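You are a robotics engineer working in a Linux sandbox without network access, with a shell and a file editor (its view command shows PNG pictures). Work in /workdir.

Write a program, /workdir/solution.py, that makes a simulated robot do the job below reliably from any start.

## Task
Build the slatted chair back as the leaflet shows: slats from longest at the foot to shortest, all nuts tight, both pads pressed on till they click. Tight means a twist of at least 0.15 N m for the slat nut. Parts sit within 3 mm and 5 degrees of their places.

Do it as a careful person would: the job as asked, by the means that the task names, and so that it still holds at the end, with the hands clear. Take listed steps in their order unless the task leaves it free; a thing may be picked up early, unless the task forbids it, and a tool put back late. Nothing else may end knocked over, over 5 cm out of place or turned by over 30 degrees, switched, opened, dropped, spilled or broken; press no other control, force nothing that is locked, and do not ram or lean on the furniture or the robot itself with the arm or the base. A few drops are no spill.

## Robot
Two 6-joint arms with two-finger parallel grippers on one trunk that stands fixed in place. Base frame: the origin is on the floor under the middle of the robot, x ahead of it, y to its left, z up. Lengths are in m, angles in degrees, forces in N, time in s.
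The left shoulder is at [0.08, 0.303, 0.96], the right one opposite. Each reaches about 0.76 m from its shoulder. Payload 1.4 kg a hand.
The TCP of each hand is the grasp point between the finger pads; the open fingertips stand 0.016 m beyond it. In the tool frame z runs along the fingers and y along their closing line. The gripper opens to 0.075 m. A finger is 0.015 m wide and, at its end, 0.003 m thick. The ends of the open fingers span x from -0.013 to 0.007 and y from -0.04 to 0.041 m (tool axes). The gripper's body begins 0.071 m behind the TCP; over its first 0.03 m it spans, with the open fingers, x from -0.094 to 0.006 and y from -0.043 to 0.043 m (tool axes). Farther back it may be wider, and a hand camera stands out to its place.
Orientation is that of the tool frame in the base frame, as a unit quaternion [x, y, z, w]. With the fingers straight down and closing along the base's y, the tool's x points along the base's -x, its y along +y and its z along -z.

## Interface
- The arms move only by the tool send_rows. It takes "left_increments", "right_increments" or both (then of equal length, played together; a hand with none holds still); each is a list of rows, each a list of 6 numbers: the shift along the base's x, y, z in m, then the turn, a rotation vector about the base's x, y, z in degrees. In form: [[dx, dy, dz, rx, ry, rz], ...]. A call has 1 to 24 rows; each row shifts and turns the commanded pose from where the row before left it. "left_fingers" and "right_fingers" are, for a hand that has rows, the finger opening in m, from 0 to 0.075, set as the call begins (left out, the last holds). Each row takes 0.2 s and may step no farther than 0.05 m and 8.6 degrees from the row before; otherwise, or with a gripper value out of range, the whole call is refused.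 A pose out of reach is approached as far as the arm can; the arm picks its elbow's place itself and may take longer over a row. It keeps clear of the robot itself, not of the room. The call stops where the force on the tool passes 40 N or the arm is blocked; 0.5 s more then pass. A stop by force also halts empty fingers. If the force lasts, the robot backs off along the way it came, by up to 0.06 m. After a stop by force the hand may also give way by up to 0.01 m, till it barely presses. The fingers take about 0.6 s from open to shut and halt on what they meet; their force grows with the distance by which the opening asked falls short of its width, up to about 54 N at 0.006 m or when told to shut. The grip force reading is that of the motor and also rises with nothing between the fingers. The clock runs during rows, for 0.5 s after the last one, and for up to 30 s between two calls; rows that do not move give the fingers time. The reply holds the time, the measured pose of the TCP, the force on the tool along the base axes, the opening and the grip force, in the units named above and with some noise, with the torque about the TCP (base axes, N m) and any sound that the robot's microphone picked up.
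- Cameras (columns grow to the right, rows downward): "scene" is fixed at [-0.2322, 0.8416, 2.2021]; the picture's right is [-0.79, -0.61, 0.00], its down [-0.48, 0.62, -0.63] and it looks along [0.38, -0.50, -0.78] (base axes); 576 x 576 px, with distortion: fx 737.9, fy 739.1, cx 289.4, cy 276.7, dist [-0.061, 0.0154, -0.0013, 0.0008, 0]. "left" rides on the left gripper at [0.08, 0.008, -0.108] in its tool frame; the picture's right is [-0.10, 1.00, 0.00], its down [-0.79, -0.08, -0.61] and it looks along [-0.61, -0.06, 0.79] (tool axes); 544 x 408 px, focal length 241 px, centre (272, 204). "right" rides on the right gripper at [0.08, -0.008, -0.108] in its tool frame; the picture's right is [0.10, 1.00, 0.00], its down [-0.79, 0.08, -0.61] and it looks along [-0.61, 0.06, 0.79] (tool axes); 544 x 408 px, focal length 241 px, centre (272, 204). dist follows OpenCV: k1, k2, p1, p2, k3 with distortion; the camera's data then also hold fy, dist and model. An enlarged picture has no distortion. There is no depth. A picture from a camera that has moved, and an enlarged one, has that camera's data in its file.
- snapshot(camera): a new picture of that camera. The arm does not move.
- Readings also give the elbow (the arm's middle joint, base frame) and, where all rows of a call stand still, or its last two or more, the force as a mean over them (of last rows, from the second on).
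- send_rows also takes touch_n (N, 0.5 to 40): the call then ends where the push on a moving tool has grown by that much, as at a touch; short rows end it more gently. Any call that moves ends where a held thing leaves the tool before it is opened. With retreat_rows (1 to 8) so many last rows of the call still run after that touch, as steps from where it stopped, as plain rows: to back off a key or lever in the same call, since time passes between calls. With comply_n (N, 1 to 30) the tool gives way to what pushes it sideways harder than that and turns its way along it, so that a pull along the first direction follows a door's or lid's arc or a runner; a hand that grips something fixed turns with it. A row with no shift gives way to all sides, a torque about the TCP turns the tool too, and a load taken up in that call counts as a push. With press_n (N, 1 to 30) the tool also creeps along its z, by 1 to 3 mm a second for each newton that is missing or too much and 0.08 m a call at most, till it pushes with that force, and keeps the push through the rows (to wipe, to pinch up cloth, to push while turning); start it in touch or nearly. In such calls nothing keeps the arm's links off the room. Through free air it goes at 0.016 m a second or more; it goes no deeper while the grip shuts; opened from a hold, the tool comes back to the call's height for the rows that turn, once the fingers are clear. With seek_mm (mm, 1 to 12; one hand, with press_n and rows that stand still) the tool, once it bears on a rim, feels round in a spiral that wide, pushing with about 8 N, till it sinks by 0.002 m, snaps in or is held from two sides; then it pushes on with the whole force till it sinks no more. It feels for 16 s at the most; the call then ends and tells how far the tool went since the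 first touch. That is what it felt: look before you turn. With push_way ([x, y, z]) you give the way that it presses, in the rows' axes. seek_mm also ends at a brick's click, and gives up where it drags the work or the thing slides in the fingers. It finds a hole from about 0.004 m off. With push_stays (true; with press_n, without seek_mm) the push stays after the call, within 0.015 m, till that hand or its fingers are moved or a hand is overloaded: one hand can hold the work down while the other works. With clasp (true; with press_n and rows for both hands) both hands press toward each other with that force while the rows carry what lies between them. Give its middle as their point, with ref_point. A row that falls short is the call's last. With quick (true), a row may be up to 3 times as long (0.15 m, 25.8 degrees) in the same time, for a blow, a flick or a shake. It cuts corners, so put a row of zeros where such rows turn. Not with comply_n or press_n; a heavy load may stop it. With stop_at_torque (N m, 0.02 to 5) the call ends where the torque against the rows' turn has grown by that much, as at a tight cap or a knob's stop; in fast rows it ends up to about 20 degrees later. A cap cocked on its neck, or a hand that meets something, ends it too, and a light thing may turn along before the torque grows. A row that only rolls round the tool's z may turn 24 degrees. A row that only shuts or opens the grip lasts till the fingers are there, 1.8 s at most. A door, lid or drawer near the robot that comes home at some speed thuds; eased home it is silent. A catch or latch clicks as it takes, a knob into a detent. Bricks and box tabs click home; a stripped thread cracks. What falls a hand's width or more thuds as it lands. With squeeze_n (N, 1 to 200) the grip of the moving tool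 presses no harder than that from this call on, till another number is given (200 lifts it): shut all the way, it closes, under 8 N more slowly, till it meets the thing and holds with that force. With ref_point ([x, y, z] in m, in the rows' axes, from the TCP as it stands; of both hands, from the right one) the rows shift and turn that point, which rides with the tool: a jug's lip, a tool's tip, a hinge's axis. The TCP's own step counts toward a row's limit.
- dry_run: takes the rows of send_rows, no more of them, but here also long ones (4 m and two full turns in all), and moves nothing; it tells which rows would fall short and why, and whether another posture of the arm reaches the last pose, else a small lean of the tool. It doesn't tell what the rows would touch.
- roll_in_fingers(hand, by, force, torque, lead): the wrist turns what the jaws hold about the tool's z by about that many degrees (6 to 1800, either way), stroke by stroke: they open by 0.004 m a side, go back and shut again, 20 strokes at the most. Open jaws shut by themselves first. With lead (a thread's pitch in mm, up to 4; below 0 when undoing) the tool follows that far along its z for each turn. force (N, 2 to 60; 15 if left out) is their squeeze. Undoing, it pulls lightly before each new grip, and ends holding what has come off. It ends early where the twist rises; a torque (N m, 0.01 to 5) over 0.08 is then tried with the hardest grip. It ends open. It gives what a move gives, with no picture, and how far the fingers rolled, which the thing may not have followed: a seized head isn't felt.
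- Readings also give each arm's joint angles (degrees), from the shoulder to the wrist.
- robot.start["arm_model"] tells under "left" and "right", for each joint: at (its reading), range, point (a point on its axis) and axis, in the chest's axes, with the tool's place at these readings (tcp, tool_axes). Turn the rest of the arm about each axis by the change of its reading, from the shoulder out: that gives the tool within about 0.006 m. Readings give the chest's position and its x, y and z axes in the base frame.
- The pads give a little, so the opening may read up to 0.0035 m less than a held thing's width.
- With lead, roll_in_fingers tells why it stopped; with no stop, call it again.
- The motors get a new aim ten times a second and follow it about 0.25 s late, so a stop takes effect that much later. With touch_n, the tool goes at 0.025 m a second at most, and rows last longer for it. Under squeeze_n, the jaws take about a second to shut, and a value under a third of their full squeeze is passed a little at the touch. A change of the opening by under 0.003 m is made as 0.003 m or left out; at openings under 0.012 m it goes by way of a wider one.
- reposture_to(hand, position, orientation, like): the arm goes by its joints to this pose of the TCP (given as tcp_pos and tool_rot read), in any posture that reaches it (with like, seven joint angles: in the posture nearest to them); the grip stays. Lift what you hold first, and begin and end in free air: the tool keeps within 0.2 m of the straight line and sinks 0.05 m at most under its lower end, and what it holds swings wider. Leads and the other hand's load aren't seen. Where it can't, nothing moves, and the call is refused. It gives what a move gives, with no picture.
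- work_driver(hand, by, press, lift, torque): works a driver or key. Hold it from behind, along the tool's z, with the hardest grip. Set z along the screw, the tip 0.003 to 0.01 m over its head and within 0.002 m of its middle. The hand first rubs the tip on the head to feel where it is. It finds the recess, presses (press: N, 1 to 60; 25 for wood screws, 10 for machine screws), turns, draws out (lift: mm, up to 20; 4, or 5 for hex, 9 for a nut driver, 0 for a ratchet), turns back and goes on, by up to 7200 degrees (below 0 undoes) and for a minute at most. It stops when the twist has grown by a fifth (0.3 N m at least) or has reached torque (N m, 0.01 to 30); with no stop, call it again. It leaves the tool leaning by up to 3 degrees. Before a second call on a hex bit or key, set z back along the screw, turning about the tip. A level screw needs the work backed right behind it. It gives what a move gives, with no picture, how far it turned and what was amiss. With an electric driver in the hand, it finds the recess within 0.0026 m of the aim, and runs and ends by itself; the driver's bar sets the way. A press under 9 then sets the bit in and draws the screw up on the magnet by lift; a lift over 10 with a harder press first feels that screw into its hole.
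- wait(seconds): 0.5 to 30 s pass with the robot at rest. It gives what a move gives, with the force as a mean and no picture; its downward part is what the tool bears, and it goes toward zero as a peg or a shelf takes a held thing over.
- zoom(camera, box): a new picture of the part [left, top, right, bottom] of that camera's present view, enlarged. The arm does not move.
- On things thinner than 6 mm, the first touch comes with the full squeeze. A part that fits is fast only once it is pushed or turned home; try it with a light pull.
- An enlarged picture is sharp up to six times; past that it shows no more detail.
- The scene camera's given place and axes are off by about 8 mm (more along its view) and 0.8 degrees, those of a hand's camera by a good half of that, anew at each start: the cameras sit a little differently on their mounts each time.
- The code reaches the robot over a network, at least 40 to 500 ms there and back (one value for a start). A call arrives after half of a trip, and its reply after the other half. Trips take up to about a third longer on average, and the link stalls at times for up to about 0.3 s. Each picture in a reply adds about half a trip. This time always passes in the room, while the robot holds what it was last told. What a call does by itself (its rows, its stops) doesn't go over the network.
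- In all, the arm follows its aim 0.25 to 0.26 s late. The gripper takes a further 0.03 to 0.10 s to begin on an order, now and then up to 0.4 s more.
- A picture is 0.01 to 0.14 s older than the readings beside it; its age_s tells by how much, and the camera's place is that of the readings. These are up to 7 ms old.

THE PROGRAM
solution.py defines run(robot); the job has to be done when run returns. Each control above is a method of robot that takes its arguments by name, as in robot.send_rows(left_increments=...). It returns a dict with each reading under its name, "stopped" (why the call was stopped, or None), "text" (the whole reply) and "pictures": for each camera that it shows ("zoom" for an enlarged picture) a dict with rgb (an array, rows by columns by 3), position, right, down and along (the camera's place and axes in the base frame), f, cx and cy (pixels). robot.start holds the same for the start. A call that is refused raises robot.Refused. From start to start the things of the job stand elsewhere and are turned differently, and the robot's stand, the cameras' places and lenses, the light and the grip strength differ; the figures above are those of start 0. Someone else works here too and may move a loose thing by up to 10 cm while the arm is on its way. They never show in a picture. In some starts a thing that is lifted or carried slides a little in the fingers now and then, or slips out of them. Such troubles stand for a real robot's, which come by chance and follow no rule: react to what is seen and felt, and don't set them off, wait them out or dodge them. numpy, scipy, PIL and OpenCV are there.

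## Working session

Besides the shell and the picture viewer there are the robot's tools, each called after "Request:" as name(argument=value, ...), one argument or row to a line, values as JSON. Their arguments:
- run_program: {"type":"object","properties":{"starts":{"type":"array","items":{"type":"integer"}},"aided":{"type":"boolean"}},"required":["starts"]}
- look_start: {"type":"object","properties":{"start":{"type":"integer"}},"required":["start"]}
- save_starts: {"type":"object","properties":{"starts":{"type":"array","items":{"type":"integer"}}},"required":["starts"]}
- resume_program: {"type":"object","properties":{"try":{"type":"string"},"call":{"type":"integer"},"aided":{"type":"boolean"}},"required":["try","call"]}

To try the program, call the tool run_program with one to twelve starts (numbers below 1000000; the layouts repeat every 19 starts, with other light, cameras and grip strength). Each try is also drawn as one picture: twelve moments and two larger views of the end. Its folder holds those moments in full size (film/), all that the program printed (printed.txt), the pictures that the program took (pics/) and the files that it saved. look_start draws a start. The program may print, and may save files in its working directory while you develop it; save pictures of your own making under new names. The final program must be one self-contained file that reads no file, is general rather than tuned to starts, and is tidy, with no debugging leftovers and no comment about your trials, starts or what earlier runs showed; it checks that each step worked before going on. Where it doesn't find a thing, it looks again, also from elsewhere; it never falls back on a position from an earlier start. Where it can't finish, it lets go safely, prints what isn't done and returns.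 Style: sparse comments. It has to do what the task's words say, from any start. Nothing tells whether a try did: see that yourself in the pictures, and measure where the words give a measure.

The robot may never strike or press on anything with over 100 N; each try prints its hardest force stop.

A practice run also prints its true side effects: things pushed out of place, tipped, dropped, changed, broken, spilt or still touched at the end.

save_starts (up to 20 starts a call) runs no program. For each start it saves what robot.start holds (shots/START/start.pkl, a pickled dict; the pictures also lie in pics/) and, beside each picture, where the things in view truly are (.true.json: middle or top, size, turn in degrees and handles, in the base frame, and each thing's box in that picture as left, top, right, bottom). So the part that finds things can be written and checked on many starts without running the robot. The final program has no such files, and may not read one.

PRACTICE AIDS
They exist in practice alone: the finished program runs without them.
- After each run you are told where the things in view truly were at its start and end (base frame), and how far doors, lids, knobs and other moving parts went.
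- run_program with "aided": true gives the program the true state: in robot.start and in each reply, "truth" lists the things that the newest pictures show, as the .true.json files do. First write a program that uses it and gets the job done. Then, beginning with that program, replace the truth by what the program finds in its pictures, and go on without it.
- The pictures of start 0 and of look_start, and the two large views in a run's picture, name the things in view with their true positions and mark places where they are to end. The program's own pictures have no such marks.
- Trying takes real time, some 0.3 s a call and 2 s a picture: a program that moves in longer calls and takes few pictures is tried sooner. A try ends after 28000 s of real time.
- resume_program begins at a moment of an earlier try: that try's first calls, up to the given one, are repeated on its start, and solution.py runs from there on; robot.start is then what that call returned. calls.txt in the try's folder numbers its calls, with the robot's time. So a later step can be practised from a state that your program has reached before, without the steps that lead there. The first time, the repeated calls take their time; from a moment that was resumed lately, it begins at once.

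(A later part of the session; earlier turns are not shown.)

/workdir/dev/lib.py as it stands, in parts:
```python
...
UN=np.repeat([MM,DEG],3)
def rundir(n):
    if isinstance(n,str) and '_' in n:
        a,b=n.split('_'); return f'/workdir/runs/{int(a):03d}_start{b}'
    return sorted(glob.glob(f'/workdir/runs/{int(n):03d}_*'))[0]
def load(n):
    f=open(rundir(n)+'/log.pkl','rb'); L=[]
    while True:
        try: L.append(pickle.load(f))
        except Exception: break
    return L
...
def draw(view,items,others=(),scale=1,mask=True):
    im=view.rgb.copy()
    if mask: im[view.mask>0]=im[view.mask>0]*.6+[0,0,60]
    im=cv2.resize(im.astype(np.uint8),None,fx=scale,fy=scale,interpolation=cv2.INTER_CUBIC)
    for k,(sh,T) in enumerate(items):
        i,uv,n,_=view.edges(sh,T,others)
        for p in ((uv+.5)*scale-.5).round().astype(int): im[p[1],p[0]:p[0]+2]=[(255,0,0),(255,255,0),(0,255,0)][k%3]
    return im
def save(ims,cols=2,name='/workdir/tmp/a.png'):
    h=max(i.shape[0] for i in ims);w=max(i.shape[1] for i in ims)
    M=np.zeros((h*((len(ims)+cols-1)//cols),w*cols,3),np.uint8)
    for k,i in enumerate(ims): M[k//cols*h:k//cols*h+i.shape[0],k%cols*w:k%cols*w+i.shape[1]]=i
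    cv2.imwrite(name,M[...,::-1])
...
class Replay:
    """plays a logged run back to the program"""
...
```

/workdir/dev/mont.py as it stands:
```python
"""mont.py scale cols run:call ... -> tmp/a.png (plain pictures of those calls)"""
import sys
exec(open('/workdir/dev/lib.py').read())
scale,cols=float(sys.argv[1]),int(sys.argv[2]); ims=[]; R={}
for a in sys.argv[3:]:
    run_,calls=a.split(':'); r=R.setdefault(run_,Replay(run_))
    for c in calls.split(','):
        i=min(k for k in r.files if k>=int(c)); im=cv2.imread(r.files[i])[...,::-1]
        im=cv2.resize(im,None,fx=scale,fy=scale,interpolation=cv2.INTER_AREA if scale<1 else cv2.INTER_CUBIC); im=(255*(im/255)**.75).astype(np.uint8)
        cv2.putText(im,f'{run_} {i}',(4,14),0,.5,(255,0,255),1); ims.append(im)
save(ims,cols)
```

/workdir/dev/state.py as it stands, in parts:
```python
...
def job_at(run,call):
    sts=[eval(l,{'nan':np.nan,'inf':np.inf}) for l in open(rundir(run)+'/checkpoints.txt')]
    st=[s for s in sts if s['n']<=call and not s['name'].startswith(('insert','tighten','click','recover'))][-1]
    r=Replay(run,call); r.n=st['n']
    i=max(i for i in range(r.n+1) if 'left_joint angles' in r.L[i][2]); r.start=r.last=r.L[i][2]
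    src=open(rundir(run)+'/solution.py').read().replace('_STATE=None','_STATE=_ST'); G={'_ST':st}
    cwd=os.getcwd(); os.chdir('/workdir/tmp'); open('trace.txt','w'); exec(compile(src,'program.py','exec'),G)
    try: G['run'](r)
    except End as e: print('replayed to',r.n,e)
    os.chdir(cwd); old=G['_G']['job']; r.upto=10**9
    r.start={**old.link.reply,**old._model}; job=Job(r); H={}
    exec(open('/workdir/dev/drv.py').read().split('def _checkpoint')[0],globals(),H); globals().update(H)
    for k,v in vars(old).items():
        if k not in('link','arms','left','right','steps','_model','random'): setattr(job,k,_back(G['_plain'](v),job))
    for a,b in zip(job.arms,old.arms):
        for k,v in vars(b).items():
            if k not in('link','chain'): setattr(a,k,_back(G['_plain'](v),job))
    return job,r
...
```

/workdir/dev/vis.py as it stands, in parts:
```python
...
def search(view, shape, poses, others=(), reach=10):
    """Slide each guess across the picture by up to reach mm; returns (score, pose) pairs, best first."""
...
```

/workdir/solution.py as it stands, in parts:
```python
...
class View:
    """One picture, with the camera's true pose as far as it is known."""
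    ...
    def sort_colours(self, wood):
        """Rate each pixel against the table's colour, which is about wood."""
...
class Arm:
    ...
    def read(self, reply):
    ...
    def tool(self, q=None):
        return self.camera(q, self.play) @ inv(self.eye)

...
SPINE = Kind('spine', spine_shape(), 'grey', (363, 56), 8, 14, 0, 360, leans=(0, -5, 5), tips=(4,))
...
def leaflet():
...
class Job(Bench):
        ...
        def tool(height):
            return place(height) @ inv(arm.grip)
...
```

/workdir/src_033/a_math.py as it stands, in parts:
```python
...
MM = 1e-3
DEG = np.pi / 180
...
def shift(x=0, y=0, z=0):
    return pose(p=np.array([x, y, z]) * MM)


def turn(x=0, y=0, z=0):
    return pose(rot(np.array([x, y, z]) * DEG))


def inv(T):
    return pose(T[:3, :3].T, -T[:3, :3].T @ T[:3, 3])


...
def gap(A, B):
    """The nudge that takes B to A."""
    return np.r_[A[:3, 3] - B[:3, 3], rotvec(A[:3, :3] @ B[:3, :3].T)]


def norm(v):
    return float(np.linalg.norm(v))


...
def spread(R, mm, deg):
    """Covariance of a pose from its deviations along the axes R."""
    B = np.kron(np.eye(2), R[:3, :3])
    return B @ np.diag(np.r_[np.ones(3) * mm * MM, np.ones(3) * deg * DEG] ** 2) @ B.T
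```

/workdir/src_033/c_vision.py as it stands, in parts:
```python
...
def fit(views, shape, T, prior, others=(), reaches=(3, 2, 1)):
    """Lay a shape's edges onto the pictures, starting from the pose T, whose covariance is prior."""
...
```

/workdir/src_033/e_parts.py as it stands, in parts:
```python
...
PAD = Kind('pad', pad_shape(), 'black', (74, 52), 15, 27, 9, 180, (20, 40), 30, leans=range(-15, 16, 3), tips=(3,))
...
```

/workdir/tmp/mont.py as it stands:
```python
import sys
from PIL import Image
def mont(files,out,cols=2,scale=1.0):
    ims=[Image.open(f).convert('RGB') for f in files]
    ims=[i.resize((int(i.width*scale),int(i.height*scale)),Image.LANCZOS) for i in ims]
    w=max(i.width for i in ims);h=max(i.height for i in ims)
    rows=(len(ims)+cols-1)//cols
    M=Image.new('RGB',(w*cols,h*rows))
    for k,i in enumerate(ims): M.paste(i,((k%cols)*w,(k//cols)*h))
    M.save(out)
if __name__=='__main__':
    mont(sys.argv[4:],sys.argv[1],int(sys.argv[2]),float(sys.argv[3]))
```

View /workdir/tmp/a.png

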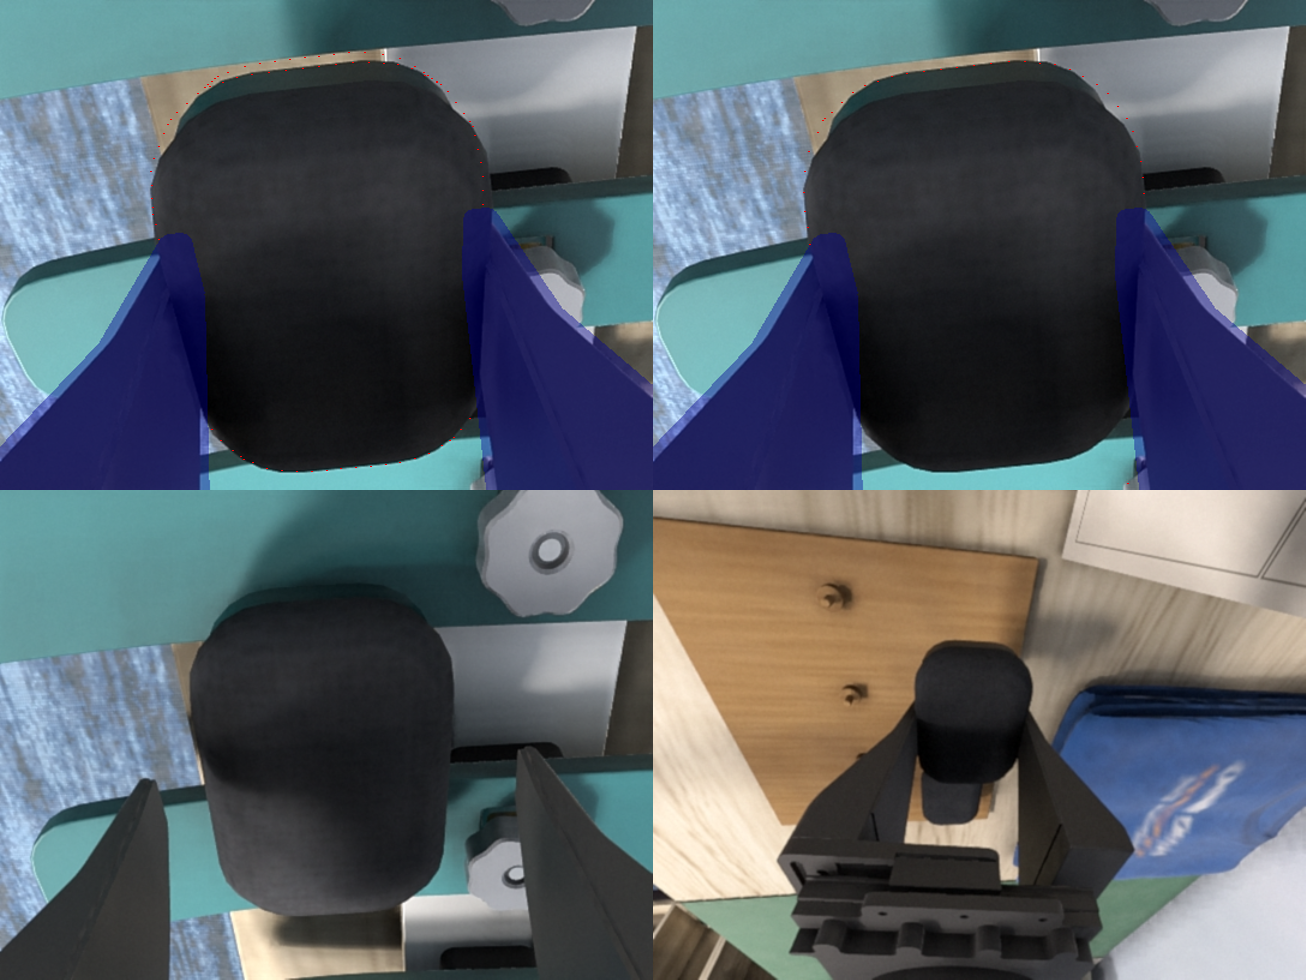

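```bash
cd /workdir; python3 - <<'E' | cut -c1-220 | head -70
import glob,re,numpy as np,collections
D=collections.defaultdict(list)
for f in sorted(glob.glob('runs/033_*/trace.txt')+glob.glob('runs/031_*/trace.txt')):
    first=False; kind=''
    for l in open(f):
        if '=====' in l: name=l.split('===== ')[1].strip(); kind=re.sub(r' \d','',name).split()[-1]
        m=re.search(r'grasp \w+ miss \[(.*?)\]',l)
        if m: first=True; miss=[float(x) for x in m[1].split()]
        m=re.search(r'grip change \[(.*?)\] score (\S+)',l)
        if m:
            v=[float(x) for x in m[1].split()]+[float(m[2])]
            if '033' in f: D[kind,first].append(v+[miss[2]])
            if (np.linalg.norm(v[:3])>7 or np.linalg.norm(v[3:5])>9) and not (f.endswith('16/trace.txt') and kind=='pad' and not first): print(f[5:16],l.split()[0],kind,'first' if first else '',v)
            first=False
for k,v in D.items():
    v=np.array(v); print(k,len(v),'median',np.median(v[:,:6],0).round(1),'sd',(1.48*np.median(np.abs(v[:,:6]-np.median(v[:,:6],0)),0)).round(1),'score',np.percentile(v[:,6],[2,10,50]).round(2),'corr z',np.corrcoef(v[:,2],v[:,7])[0,1].round(2))
E
```

```text
031_start13 474 slat  [0.22, -0.01, -1.02, -0.23, 9.2, 0.07, 0.74]
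031_start18 504 nut first [0.12, 2.48, 1.1, -17.15, 2.59, 2.46, 0.74]
031_start4/ 1678 pad  [-8.26, 0.01, -8.49, -0.51, -36.69, 0.11, 0.71]
031_start9/ 1001 pad  [-4.76, 0.13, 5.11, -0.06, -13.61, 0.08, 0.76]
033_start11 1291 pad  [-3.22, 0.32, 4.8, 0.3, -11.11, 0.92, 0.68]
033_start13 1239 pad  [-2.74, -0.31, 3.11, 0.86, -9.94, -0.6, 0.71]
033_start16 1291 pad first [-4.53, 1.7, -3.62, -5.62, -22.76, -1.92, 0.72]
033_start16 1312 pad first [-10.7, 0.13, -1.92, 0.53, -1.76, -0.52, 0.76]
033_start18 1270 pad first [-0.92, -2.17, 7.94, 5.65, -0.93, -1.86, 0.7]
033_start3/ 333 slat  [1.31, 0.12, 7.63, -0.17, -1.54, -0.14, 0.82]
033_start5/ 1007 pad first [1.64, -1.8, 6.9, 4.63, 0.03, -0.86, 0.84]
('buffer', True) 49 median [-1.2  0.   1.9  0.8 -0.4  0.4] sd [1.4 0.1 1.1 0.4 0.3 0.5] score [0.77 0.8  0.83] corr z 0.71
('buffer', False) 188 median [-0.1  0.   0.  -0.  -0.1 -0. ] sd [0.1 0.1 0.1 0.2 0.2 0.2] score [0.79 0.8  0.83] corr z 0.03
('slat', True) 48 median [ 0.6 -0.2  1.3  0.1  0.2  0. ] sd [1.  0.  1.  0.4 0.3 0.2] score [0.75 0.77 0.83] corr z 0.87
('slat', False) 225 median [-0.  0.  0. -0. -0.  0.] sd [0.2 0.  0.1 0.3 0.1 0. ] score [0.74 0.77 0.82] corr z 0.23
('nut', True) 46 median [ 0.2  0.1  0.6  0.1  0.7 -0.3] sd [1.4 0.1 1.2 0.6 0.4 0.7] score [0.79 0.81 0.82] corr z 0.92
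('nut', False) 178 median [ 0.  -0.  -0.   0.1  0.1 -0.1] sd [0.1 0.1 0.2 0.4 0.2 0.6] score [0.8  0.81 0.82] corr z -0.02
('pad', True) 27 median [-0.5  0.   2.8  0.1 -0.6 -0.5] sd [1.6 0.2 2.6 1.1 1.1 0.6] score [0.67 0.68 0.83] corr z 0.47
('pad', False) 121 median [-0. -0.  0.  0.  0. -0.] sd [0.1 0.  0.1 0.1 0.1 0.1] score [0.68 0.7  0.81] corr z -0.12
```

```bash
cd /workdir/dev; cat >> state.py <<'E'
def collect_from(run,checkpoint,method,upto=10**9):
    """replays from a checkpoint; returns the state before each call of a Job method(arm, views)"""
    sts=[eval(l,{'nan':np.nan,'inf':np.inf}) for l in open(rundir(run)+'/checkpoints.txt')]
    st=next(s for s in sts if s['name']==checkpoint); r=Replay(run,upto); r.n=st['n']
    i=max(i for i in range(r.n+1) if 'left_joint angles' in r.L[i][2]); r.start=r.last=r.L[i][2]
    src=open(rundir(run)+'/solution.py').read().replace('_STATE=None','_STATE=_ST'); G={'_ST':st}; out=[]
    cwd=os.getcwd(); os.chdir('/workdir/tmp'); open('trace.txt','w'); exec(compile(src,'program.py','exec'),G)
    fn=getattr(G['Job'],method)
    def conv(v):
        u=View.__new__(View); u.__dict__.update({k:x for k,x in vars(v).items() if k!='colour'}); u.rgb=u.rgb.astype(np.uint8); u.smooth=None; return u
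    def w(j,arm,views,*a,**k):
        o=dict(run=run,n=r.n,spine=j.spine,tool=arm.tool(),grip=arm.grip,held=arm.held and arm.held.name,fitted={s.name:T for s,T in j.fitted.items()},views=[conv(v) for v in views]); out.append(o)
        res=fn(j,arm,views,*a,**k); o['after']=arm.grip; return res
    setattr(G['Job'],method,w)
    try: G['run'](r)
    except End: pass
    os.chdir(cwd); return out
def revive(o):
    for v in o['views']:
        v.rgb=v.rgb.astype(np.float32); v.smooth=cv2.GaussianBlur(np.sqrt(v.rgb+4),(0,0),.8); v.sort_colours(v.wood)
    S={s.name:s for s in leaflet()}
    o['things']=[(SPINE.shape,o['spine'])]+[(S[k].kind.shape,o['spine']@T) for k,T in o['fitted'].items()]
    return o
E
cat > t3.py <<'E'
from state import *
out=[]
for s in sys.argv[2:]:
    O=collect_from('33_'+s,'pad 1','see_grip',1315 if s=='16' else 10**9)
    for o in O: o['views']=o['views'][-1:]
    out+=O
pickle.dump(out,open(f'/workdir/tmp/pads{sys.argv[1]}.pkl','wb')); print(len(out))
E
(python3 t3.py a 2 4 5 9 10 | tail -1 &  python3 t3.py b 11 13 15 16 17 | tail -1; wait)
```

```text
16
66
```

```bash
cd /workdir/dev; cat > t4.py <<'E'
from state import *
O=[revive(o) for f in 'ab' for o in pickle.load(open(f'/workdir/tmp/pads{f}.pkl','rb'))]
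ims=[]; last=None
for o in O:
    tool,g,views=o['tool'],o['grip'],o['views']
    prior=spread(tool,np.array([4,.8,4]),np.array([2,1.5,1.5]))
    fits=[fit(views,PAD.shape,tool@shift(x,0,z)@g,prior,o['things'],(3,2,1.5,1)) for x in(-4,0,4) for z in(-5,0,5)]
    f=max(fits,key=lambda f:f.score); a=fit(views,PAD.shape,tool@o['after'],prior/100,o['things'],(1,))
    key=o['run'],tuple(np.round(gap(o['after'],turn(y=180))[3:5]/DEG/3))
    if a.score<.76 or key!=last: print(o['run'],o['n'],'was %.2f'%a.score,'best %.2f n %d'%(f.score,f.count),(gap(inv(tool)@f.T,o['after'])/UN).round(1),(inv(tool)@f.T)[:3,3]/MM)
    if f.score<.76 and key!=last and len(ims)<9: ims.append(draw(views[0],[(PAD.shape,f.T)],o['things'],.9,False))
    last=key
save(ims,3)
E
python3 t4.py | cut -c1-150 | head -60
```

```text
33_2 1438 was 0.65 best 0.65 n 95 [ 0.   0.1 -0.  -0.2  0.   0.3] [ 6.8  -1.63 25.09]
33_2 1442 was 0.75 best 0.72 n 95 [ 0.  -0.   0.   0.1 -0.1 -0.1] [ 7.29 -1.79 23.84]
33_2 1451 was 0.71 best 0.73 n 95 [ 0.7 -0.  -2.1  0.2  3.4 -0.2] [ 8.03 -1.84 22.3 ]
33_2 1456 was 0.67 best 0.68 n 96 [ 0.2 -0.  -0.6  0.1  0.8 -0.1] [ 7.32 -1.77 23.98]
33_2 1463 was 0.70 best 0.71 n 95 [-0.1 -0.   0.1 -0.  -0.  -0. ] [ 7.19 -1.82 24.53]
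33_2 1468 was 0.70 best 0.70 n 95 [ 0.   0.  -0.1  0.   0.   0. ] [ 7.32 -1.75 24.43]
33_2 1475 was 0.70 best 0.71 n 95 [ 0.  -0.  -0.1 -0.   0.  -0. ] [ 7.39 -1.74 24.27]
33_2 1480 was 0.68 best 0.70 n 96 [ 0.2  0.  -0.7 -0.1  1.3  0. ] [ 7.24 -1.7  23.73]
33_2 1487 was 0.71 best 0.74 n 95 [ 0.3  0.1 -1.4  0.1  2.4  0.1] [ 7.54 -1.67 23.09]
33_2 1492 was 0.69 best 0.69 n 96 [-0.   0.   0.1  0.  -0.   0. ] [ 6.87 -1.73 24.79]
33_2 1499 was 0.71 best 0.72 n 95 [ 0.1 -0.  -0.1 -0.   0.1  0. ] [ 7.3  -1.65 24.22]
33_2 1504 was 0.70 best 0.70 n 96 [ 0.  0. -0.  0. -0. -0.] [ 6.8  -1.62 24.78]
33_2 1511 was 0.69 best 0.73 n 94 [ 0.6 -0.  -1.6  0.1  2.3 -0.3] [ 7.34 -1.59 23.18]
33_2 1516 was 0.69 best 0.69 n 95 [ 0.1 -0.  -0.1 -0.   0.  -0. ] [ 6.66 -1.5  24.81]
33_4 867 was 0.70 best 0.75 n 97 [ 0.3 -0.  -1.1  0.1  2.1 -0.1] [12.91 -0.1  21.1 ]
33_4 871 was 0.70 best 0.70 n 97 [ 0.  -0.  -0.1  0.   0.1  0. ] [12.56  0.02 22.07]
33_4 902 was 0.83 best 0.83 n 89 [ 0. -0. -0.  0.  0.  0.] [ 1.65 -0.22 19.56]
33_4 905 was 0.83 best 0.84 n 90 [-0.  -0.   0.  -0.  -0.   0.1] [ 1.66 -0.31 19.6 ]
33_4 910 was 0.83 best 0.84 n 90 [-0. -0.  0.  0. -0. -0.] [ 1.65 -0.32 19.62]
33_4 923 was 0.83 best 0.83 n 90 [ 0.  0. -0. -0.  0.  0.] [ 1.67 -0.32 19.61]
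33_4 960 was 0.85 best 0.85 n 90 [ 0. -0. -0.  0.  0.  0.] [-1.93  0.05 23.08]
33_4 964 was 0.82 best 0.83 n 89 [-0.   0.   0.  -0.1 -0.  -0. ] [-2.45 -0.08 27.23]
33_5 1007 was 0.84 best 0.84 n 90 [ 0.  0.  0.  0.  0. -0.] [ 1.65 -1.55 26.9 ]
33_5 1012 was 0.84 best 0.84 n 90 [-0. -0.  0.  0. -0. -0.] [ 1.72 -1.74 26.89]
33_5 1029 was 0.83 best 0.83 n 91 [ 0.  0. -0. -0.  0.  0.] [ 1.73  0.25 22.11]
33_5 1087 was 0.77 best 0.77 n 94 [-0.   0.   0.  -0.1 -0.   0. ] [ 3.91 -1.69 27.57]
33_9 1267 was 0.83 best 0.84 n 88 [ 0.  0. -0.  0.  0. -0.] [ 1.29  0.01 20.5 ]
33_9 1288 was 0.84 best 0.84 n 88 [-0. -0.  0. -0. -0.  0.] [-0.49 -0.63 21.61]
33_9 1357 was 0.85 best 0.85 n 85 [ 0.  0. -0. -0.  0. -0.] [-2.6   0.06 21.78]
33_9 1366 was 0.83 best 0.84 n 86 [ 0. -0. -0. -0.  0.  0.] [-2.56  0.06 21.7 ]
33_9 1381 was 0.85 best 0.85 n 83 [ 0.   0.  -0.   0.1  0.  -0.1] [-2.54  0.05 21.69]
33_9 1384 was 0.83 best 0.84 n 86 [ 0.  0. -0. -0.  0. -0.] [-2.58  0.05 21.74]
33_9 1400 was 0.84 best 0.85 n 77 [ 0.   0.  -0.  -0.1  0.1  0. ] [-2.84  0.68 19.13]
33_10 1044 was 0.69 best 0.70 n 93 [-0.1  0.   0.2 -0.  -0.1  0.1] [ 3.83  0.24 22.14]
33_10 1047 was 0.75 best 0.75 n 93 [ 0.2 -0.  -0.3 -0.1  0.3 -0. ] [ 3.8   0.16 21.95]
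33_10 1052 was 0.75 best 0.74 n 93 [-0.  -0.   0.   0.1  0.  -0.1] [ 3.76  0.13 21.84]
33_10 1061 was 0.74 best 0.73 n 93 [ 0.1  0.  -0.2 -0.1  0.3  0.1] [ 4.13  0.07 21.37]
33_10 1108 was 0.83 best 0.83 n 79 [ 0.  0. -0. -0. -0.  0.] [-1.26  0.12 18.72]
33_15 1296 was 0.67 best 0.67 n 93 [ 0.1 -0.  -0.1  0.   0.1 -0. ] [ 4.46  0.14 22.7 ]
33_15 1299 was 0.73 best 0.74 n 92 [-0. -0.  0.  0. -0. -0.] [ 4.27  0.06 22.84]
33_15 1304 was 0.74 best 0.74 n 93 [-0. -0.  0. -0. -0.  0.] [ 4.99  0.1  22.1 ]
33_15 1314 was 0.67 best 0.67 n 92 [ 0.1  0.  -0.1  0.   0.1  0. ] [ 4.47  0.04 22.67]
33_15 1361 was 0.85 best 0.85 n 87 [-0. -0.  0.  0. -0.  0.] [-1.65  0.04 21.68]
33_16 1269 was 0.82 best 0.82 n 91 [ 0.   0.1 -0.  -0.4  0.1 -0. ] [-0.63 -1.51 25.77]
33_16 1291 was 0.65 best 0.83 n 88 [ 3.  -2.3  7.6  7.7 23.9  2.3] [-1.52 -0.57 23.08]
33_16 1312 was 0.76 best 0.76 n 58 [ 0.2  0.3 -0.3 -0.8  0.1  0.2] [-9.43  0.4  16.79]
33_16 1315 was 0.80 best 0.81 n 72 [-0.3 -0.1  0.3 -0.  -0.2 -0.3] [-13.04  -0.2   17.4 ]
```

View /workdir/tmp/a.png

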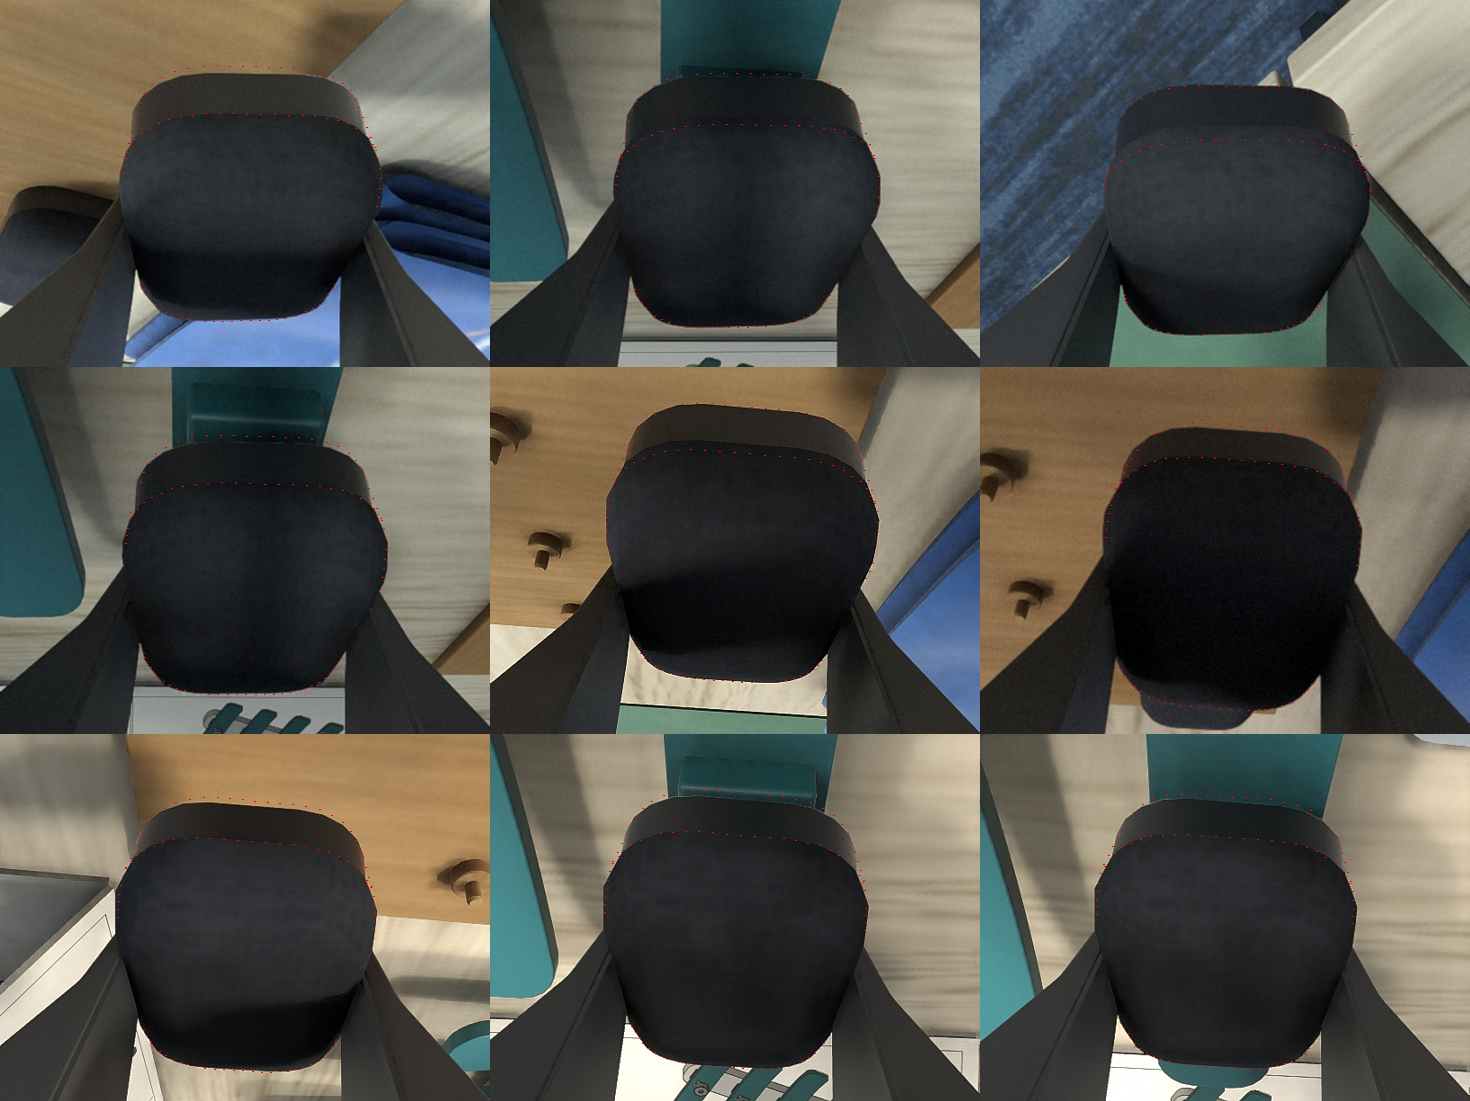

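```bash
cd /workdir; sed -n 1,95p src/b_shapes.py; python3 dev/mont.py 1.3 2 33_2:1442 33_16:1315 33_4:871 33_9:1366 | tail -1
```

```text
def ring(w, h, r, z, at=(0, 0), n=5):
    """A rounded rectangle, anticlockwise."""
    a = (np.arange(4)[:, None] + np.linspace(0, 1, n)).ravel() * np.pi / 2
    corners = np.repeat([[1, 1], [-1, 1], [-1, -1], [1, -1]], n, 0) * [w / 2 - r, h / 2 - r]
    return np.c_[corners + r * np.c_[np.cos(a), np.sin(a)] + at, np.full(4 * n, z)]


def circle(r, z, at=(0, 0), n=20, lobes=0):
    a = np.arange(n) * 2 * np.pi / n
    r = r - lobes * np.cos(8 * a)
    return np.c_[r * np.cos(a) + at[0], r * np.sin(a) + at[1], np.full(n, z)]


class Shape:
    """The edges of a thing and the convex solids that hide them; built in mm, kept in m."""
    NONE, OUTLINE, CREASE, CORNER = range(4)

    def __init__(self, step):
        self.step, self.rows, self.solids, self.corners, self.holes = step, [], [], [], []

    def edge(self, a, b, n1, n2, kind, through=-1, step=None):
        n = max(1, int(norm(b - a) / (step or self.step) + .3))
        for t in (np.arange(n) + .5) / n:
            self.rows.append(np.r_[(a + t * (b - a)) * MM, unit(b - a), n1, n2, kind, through])

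    def loft(self, rings, kinds, sides=True, step=None, solid=True):
        R = np.array(rings, float)
        E = np.roll(R, -1, 1) - R
        N = unit(np.cross(E[:-1] + E[1:], R[1:] - R[:-1]))
        for i, kind in enumerate(kinds):
            for j in range(R.shape[1] if kind else 0):
                below = N[i - 1, j] if i else UP if kind == self.CORNER else -UP
                self.edge(R[i, j], R[i, j] + E[i, j], N[i, j] if i < len(N) else UP, below, kind, step=step)
        for i, j in np.ndindex(N.shape[:2] if sides else 0):
            if norm(R[i + 1, j] - R[i, j]) > 3:
                self.edge(R[i, j], R[i + 1, j], N[i, j], N[i, j - 1], self.OUTLINE)
        if solid:
            self.solid(R.reshape(-1, 3))

    def solid(self, points):
        self.corners.append(points * MM)
        self.solids.append(np.unique(ConvexHull(points * MM).equations.round(6), axis=0))

    def hole(self, top, bottom=None):
        N = unit(np.cross(UP, np.roll(top, -1, 0) - top))
        for j in range(len(top)):
            self.edge(top[j - 1], top[j], UP, N[j - 1], self.CREASE, -2)
            if bottom is not None:
                self.edge(bottom[j - 1], bottom[j], N[j - 1], -UP, self.OUTLINE, len(self.holes))
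        if bottom is not None:
            self.holes.append((top * MM, N, bottom[0, 2] * MM))

    def finish(self, inside=(), outside=(), brass=np.zeros((0, 3))):
        """inside and outside are groups of points that have, and have not, the thing's colour."""
        A = np.array(self.rows)
        self.P, self.D, self.N1, self.N2 = A[:, :3], A[:, 3:6], A[:, 6:9], A[:, 9:12]
        self.kind, self.through, self.brass = A[:, 12], A[:, 13], brass * MM
        self.probes = [(np.array(group) * MM, wanted) for groups, wanted in ((inside, 1), (outside, 0)) for group in groups]
        return self

    def hides(self, eye, P, grow=-.3):
        hidden = np.zeros(len(P), bool)
        for planes in self.solids:
            rate = (eye - P) @ planes[:, :3].T
            t = (grow * MM - P @ planes[:, :3].T - planes[:, 3]) / np.where(np.abs(rate) < 1e-9, 1e-9, rate)
            hidden |= np.where(rate < -1e-9, t, 0).max(1).clip(0) < np.where(rate >= -1e-9, t, 1).min(1).clip(None, 1)
        for hole in self.holes:
            hidden &= ~(self.through_hole(hole, eye, P, grow / 2) & self.through_hole(hole, eye, P, grow / 2, True))
        return hidden

    @staticmethod
    def through_hole(hole, eye, P, margin, lower=False):
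        """Whether the rays from P to the eye pass the hole's upper or lower mouth."""
        top, N, bottom = hole
        rise = np.maximum((bottom if lower else top[0, 2]) - P[:, 2:], 0)
        mouth = P + (eye - P) * rise / (eye - P)[:, 2:]
        return ((mouth[:, None] - top) * N).sum(2).min(1) > margin * MM

    def touches(self, P, grow):
        return any(((P @ planes[:, :3].T + planes[:, 3]).max(1) < grow * MM).any() for planes in self.solids)

    def lowest(self, T):
        return move(T, self.P)[:, 2].min()

    def visible(self, eye):
        ray = unit(eye - self.P)
        a, b = (ray * self.N1).sum(1), (ray * self.N2).sum(1)
        seen = np.where(self.kind == self.CORNER, np.minimum(a, b) > .05,
                        (a * b < 0) | ((self.kind == self.CREASE) & (np.minimum(a, b) > 0)))
        plain = np.where(seen & (self.through == -1))[0]
        seen[plain] = ~self.hides(eye, self.P[plain])
        for k, hole in enumerate(self.holes):
            i = np.where(seen & (self.through == k))[0]
            seen[i] = self.through_hole(hole, eye, self.P[i], .5)
        return seen
```

```bash
cd /workdir; python3 - <<'E'
import cv2,numpy as np
im=cv2.imread('tmp/a.png').astype(float); cv2.imwrite('tmp/a.png',(255*(im/255)**.5).astype(np.uint8))
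E
```

```text
(no output)
```

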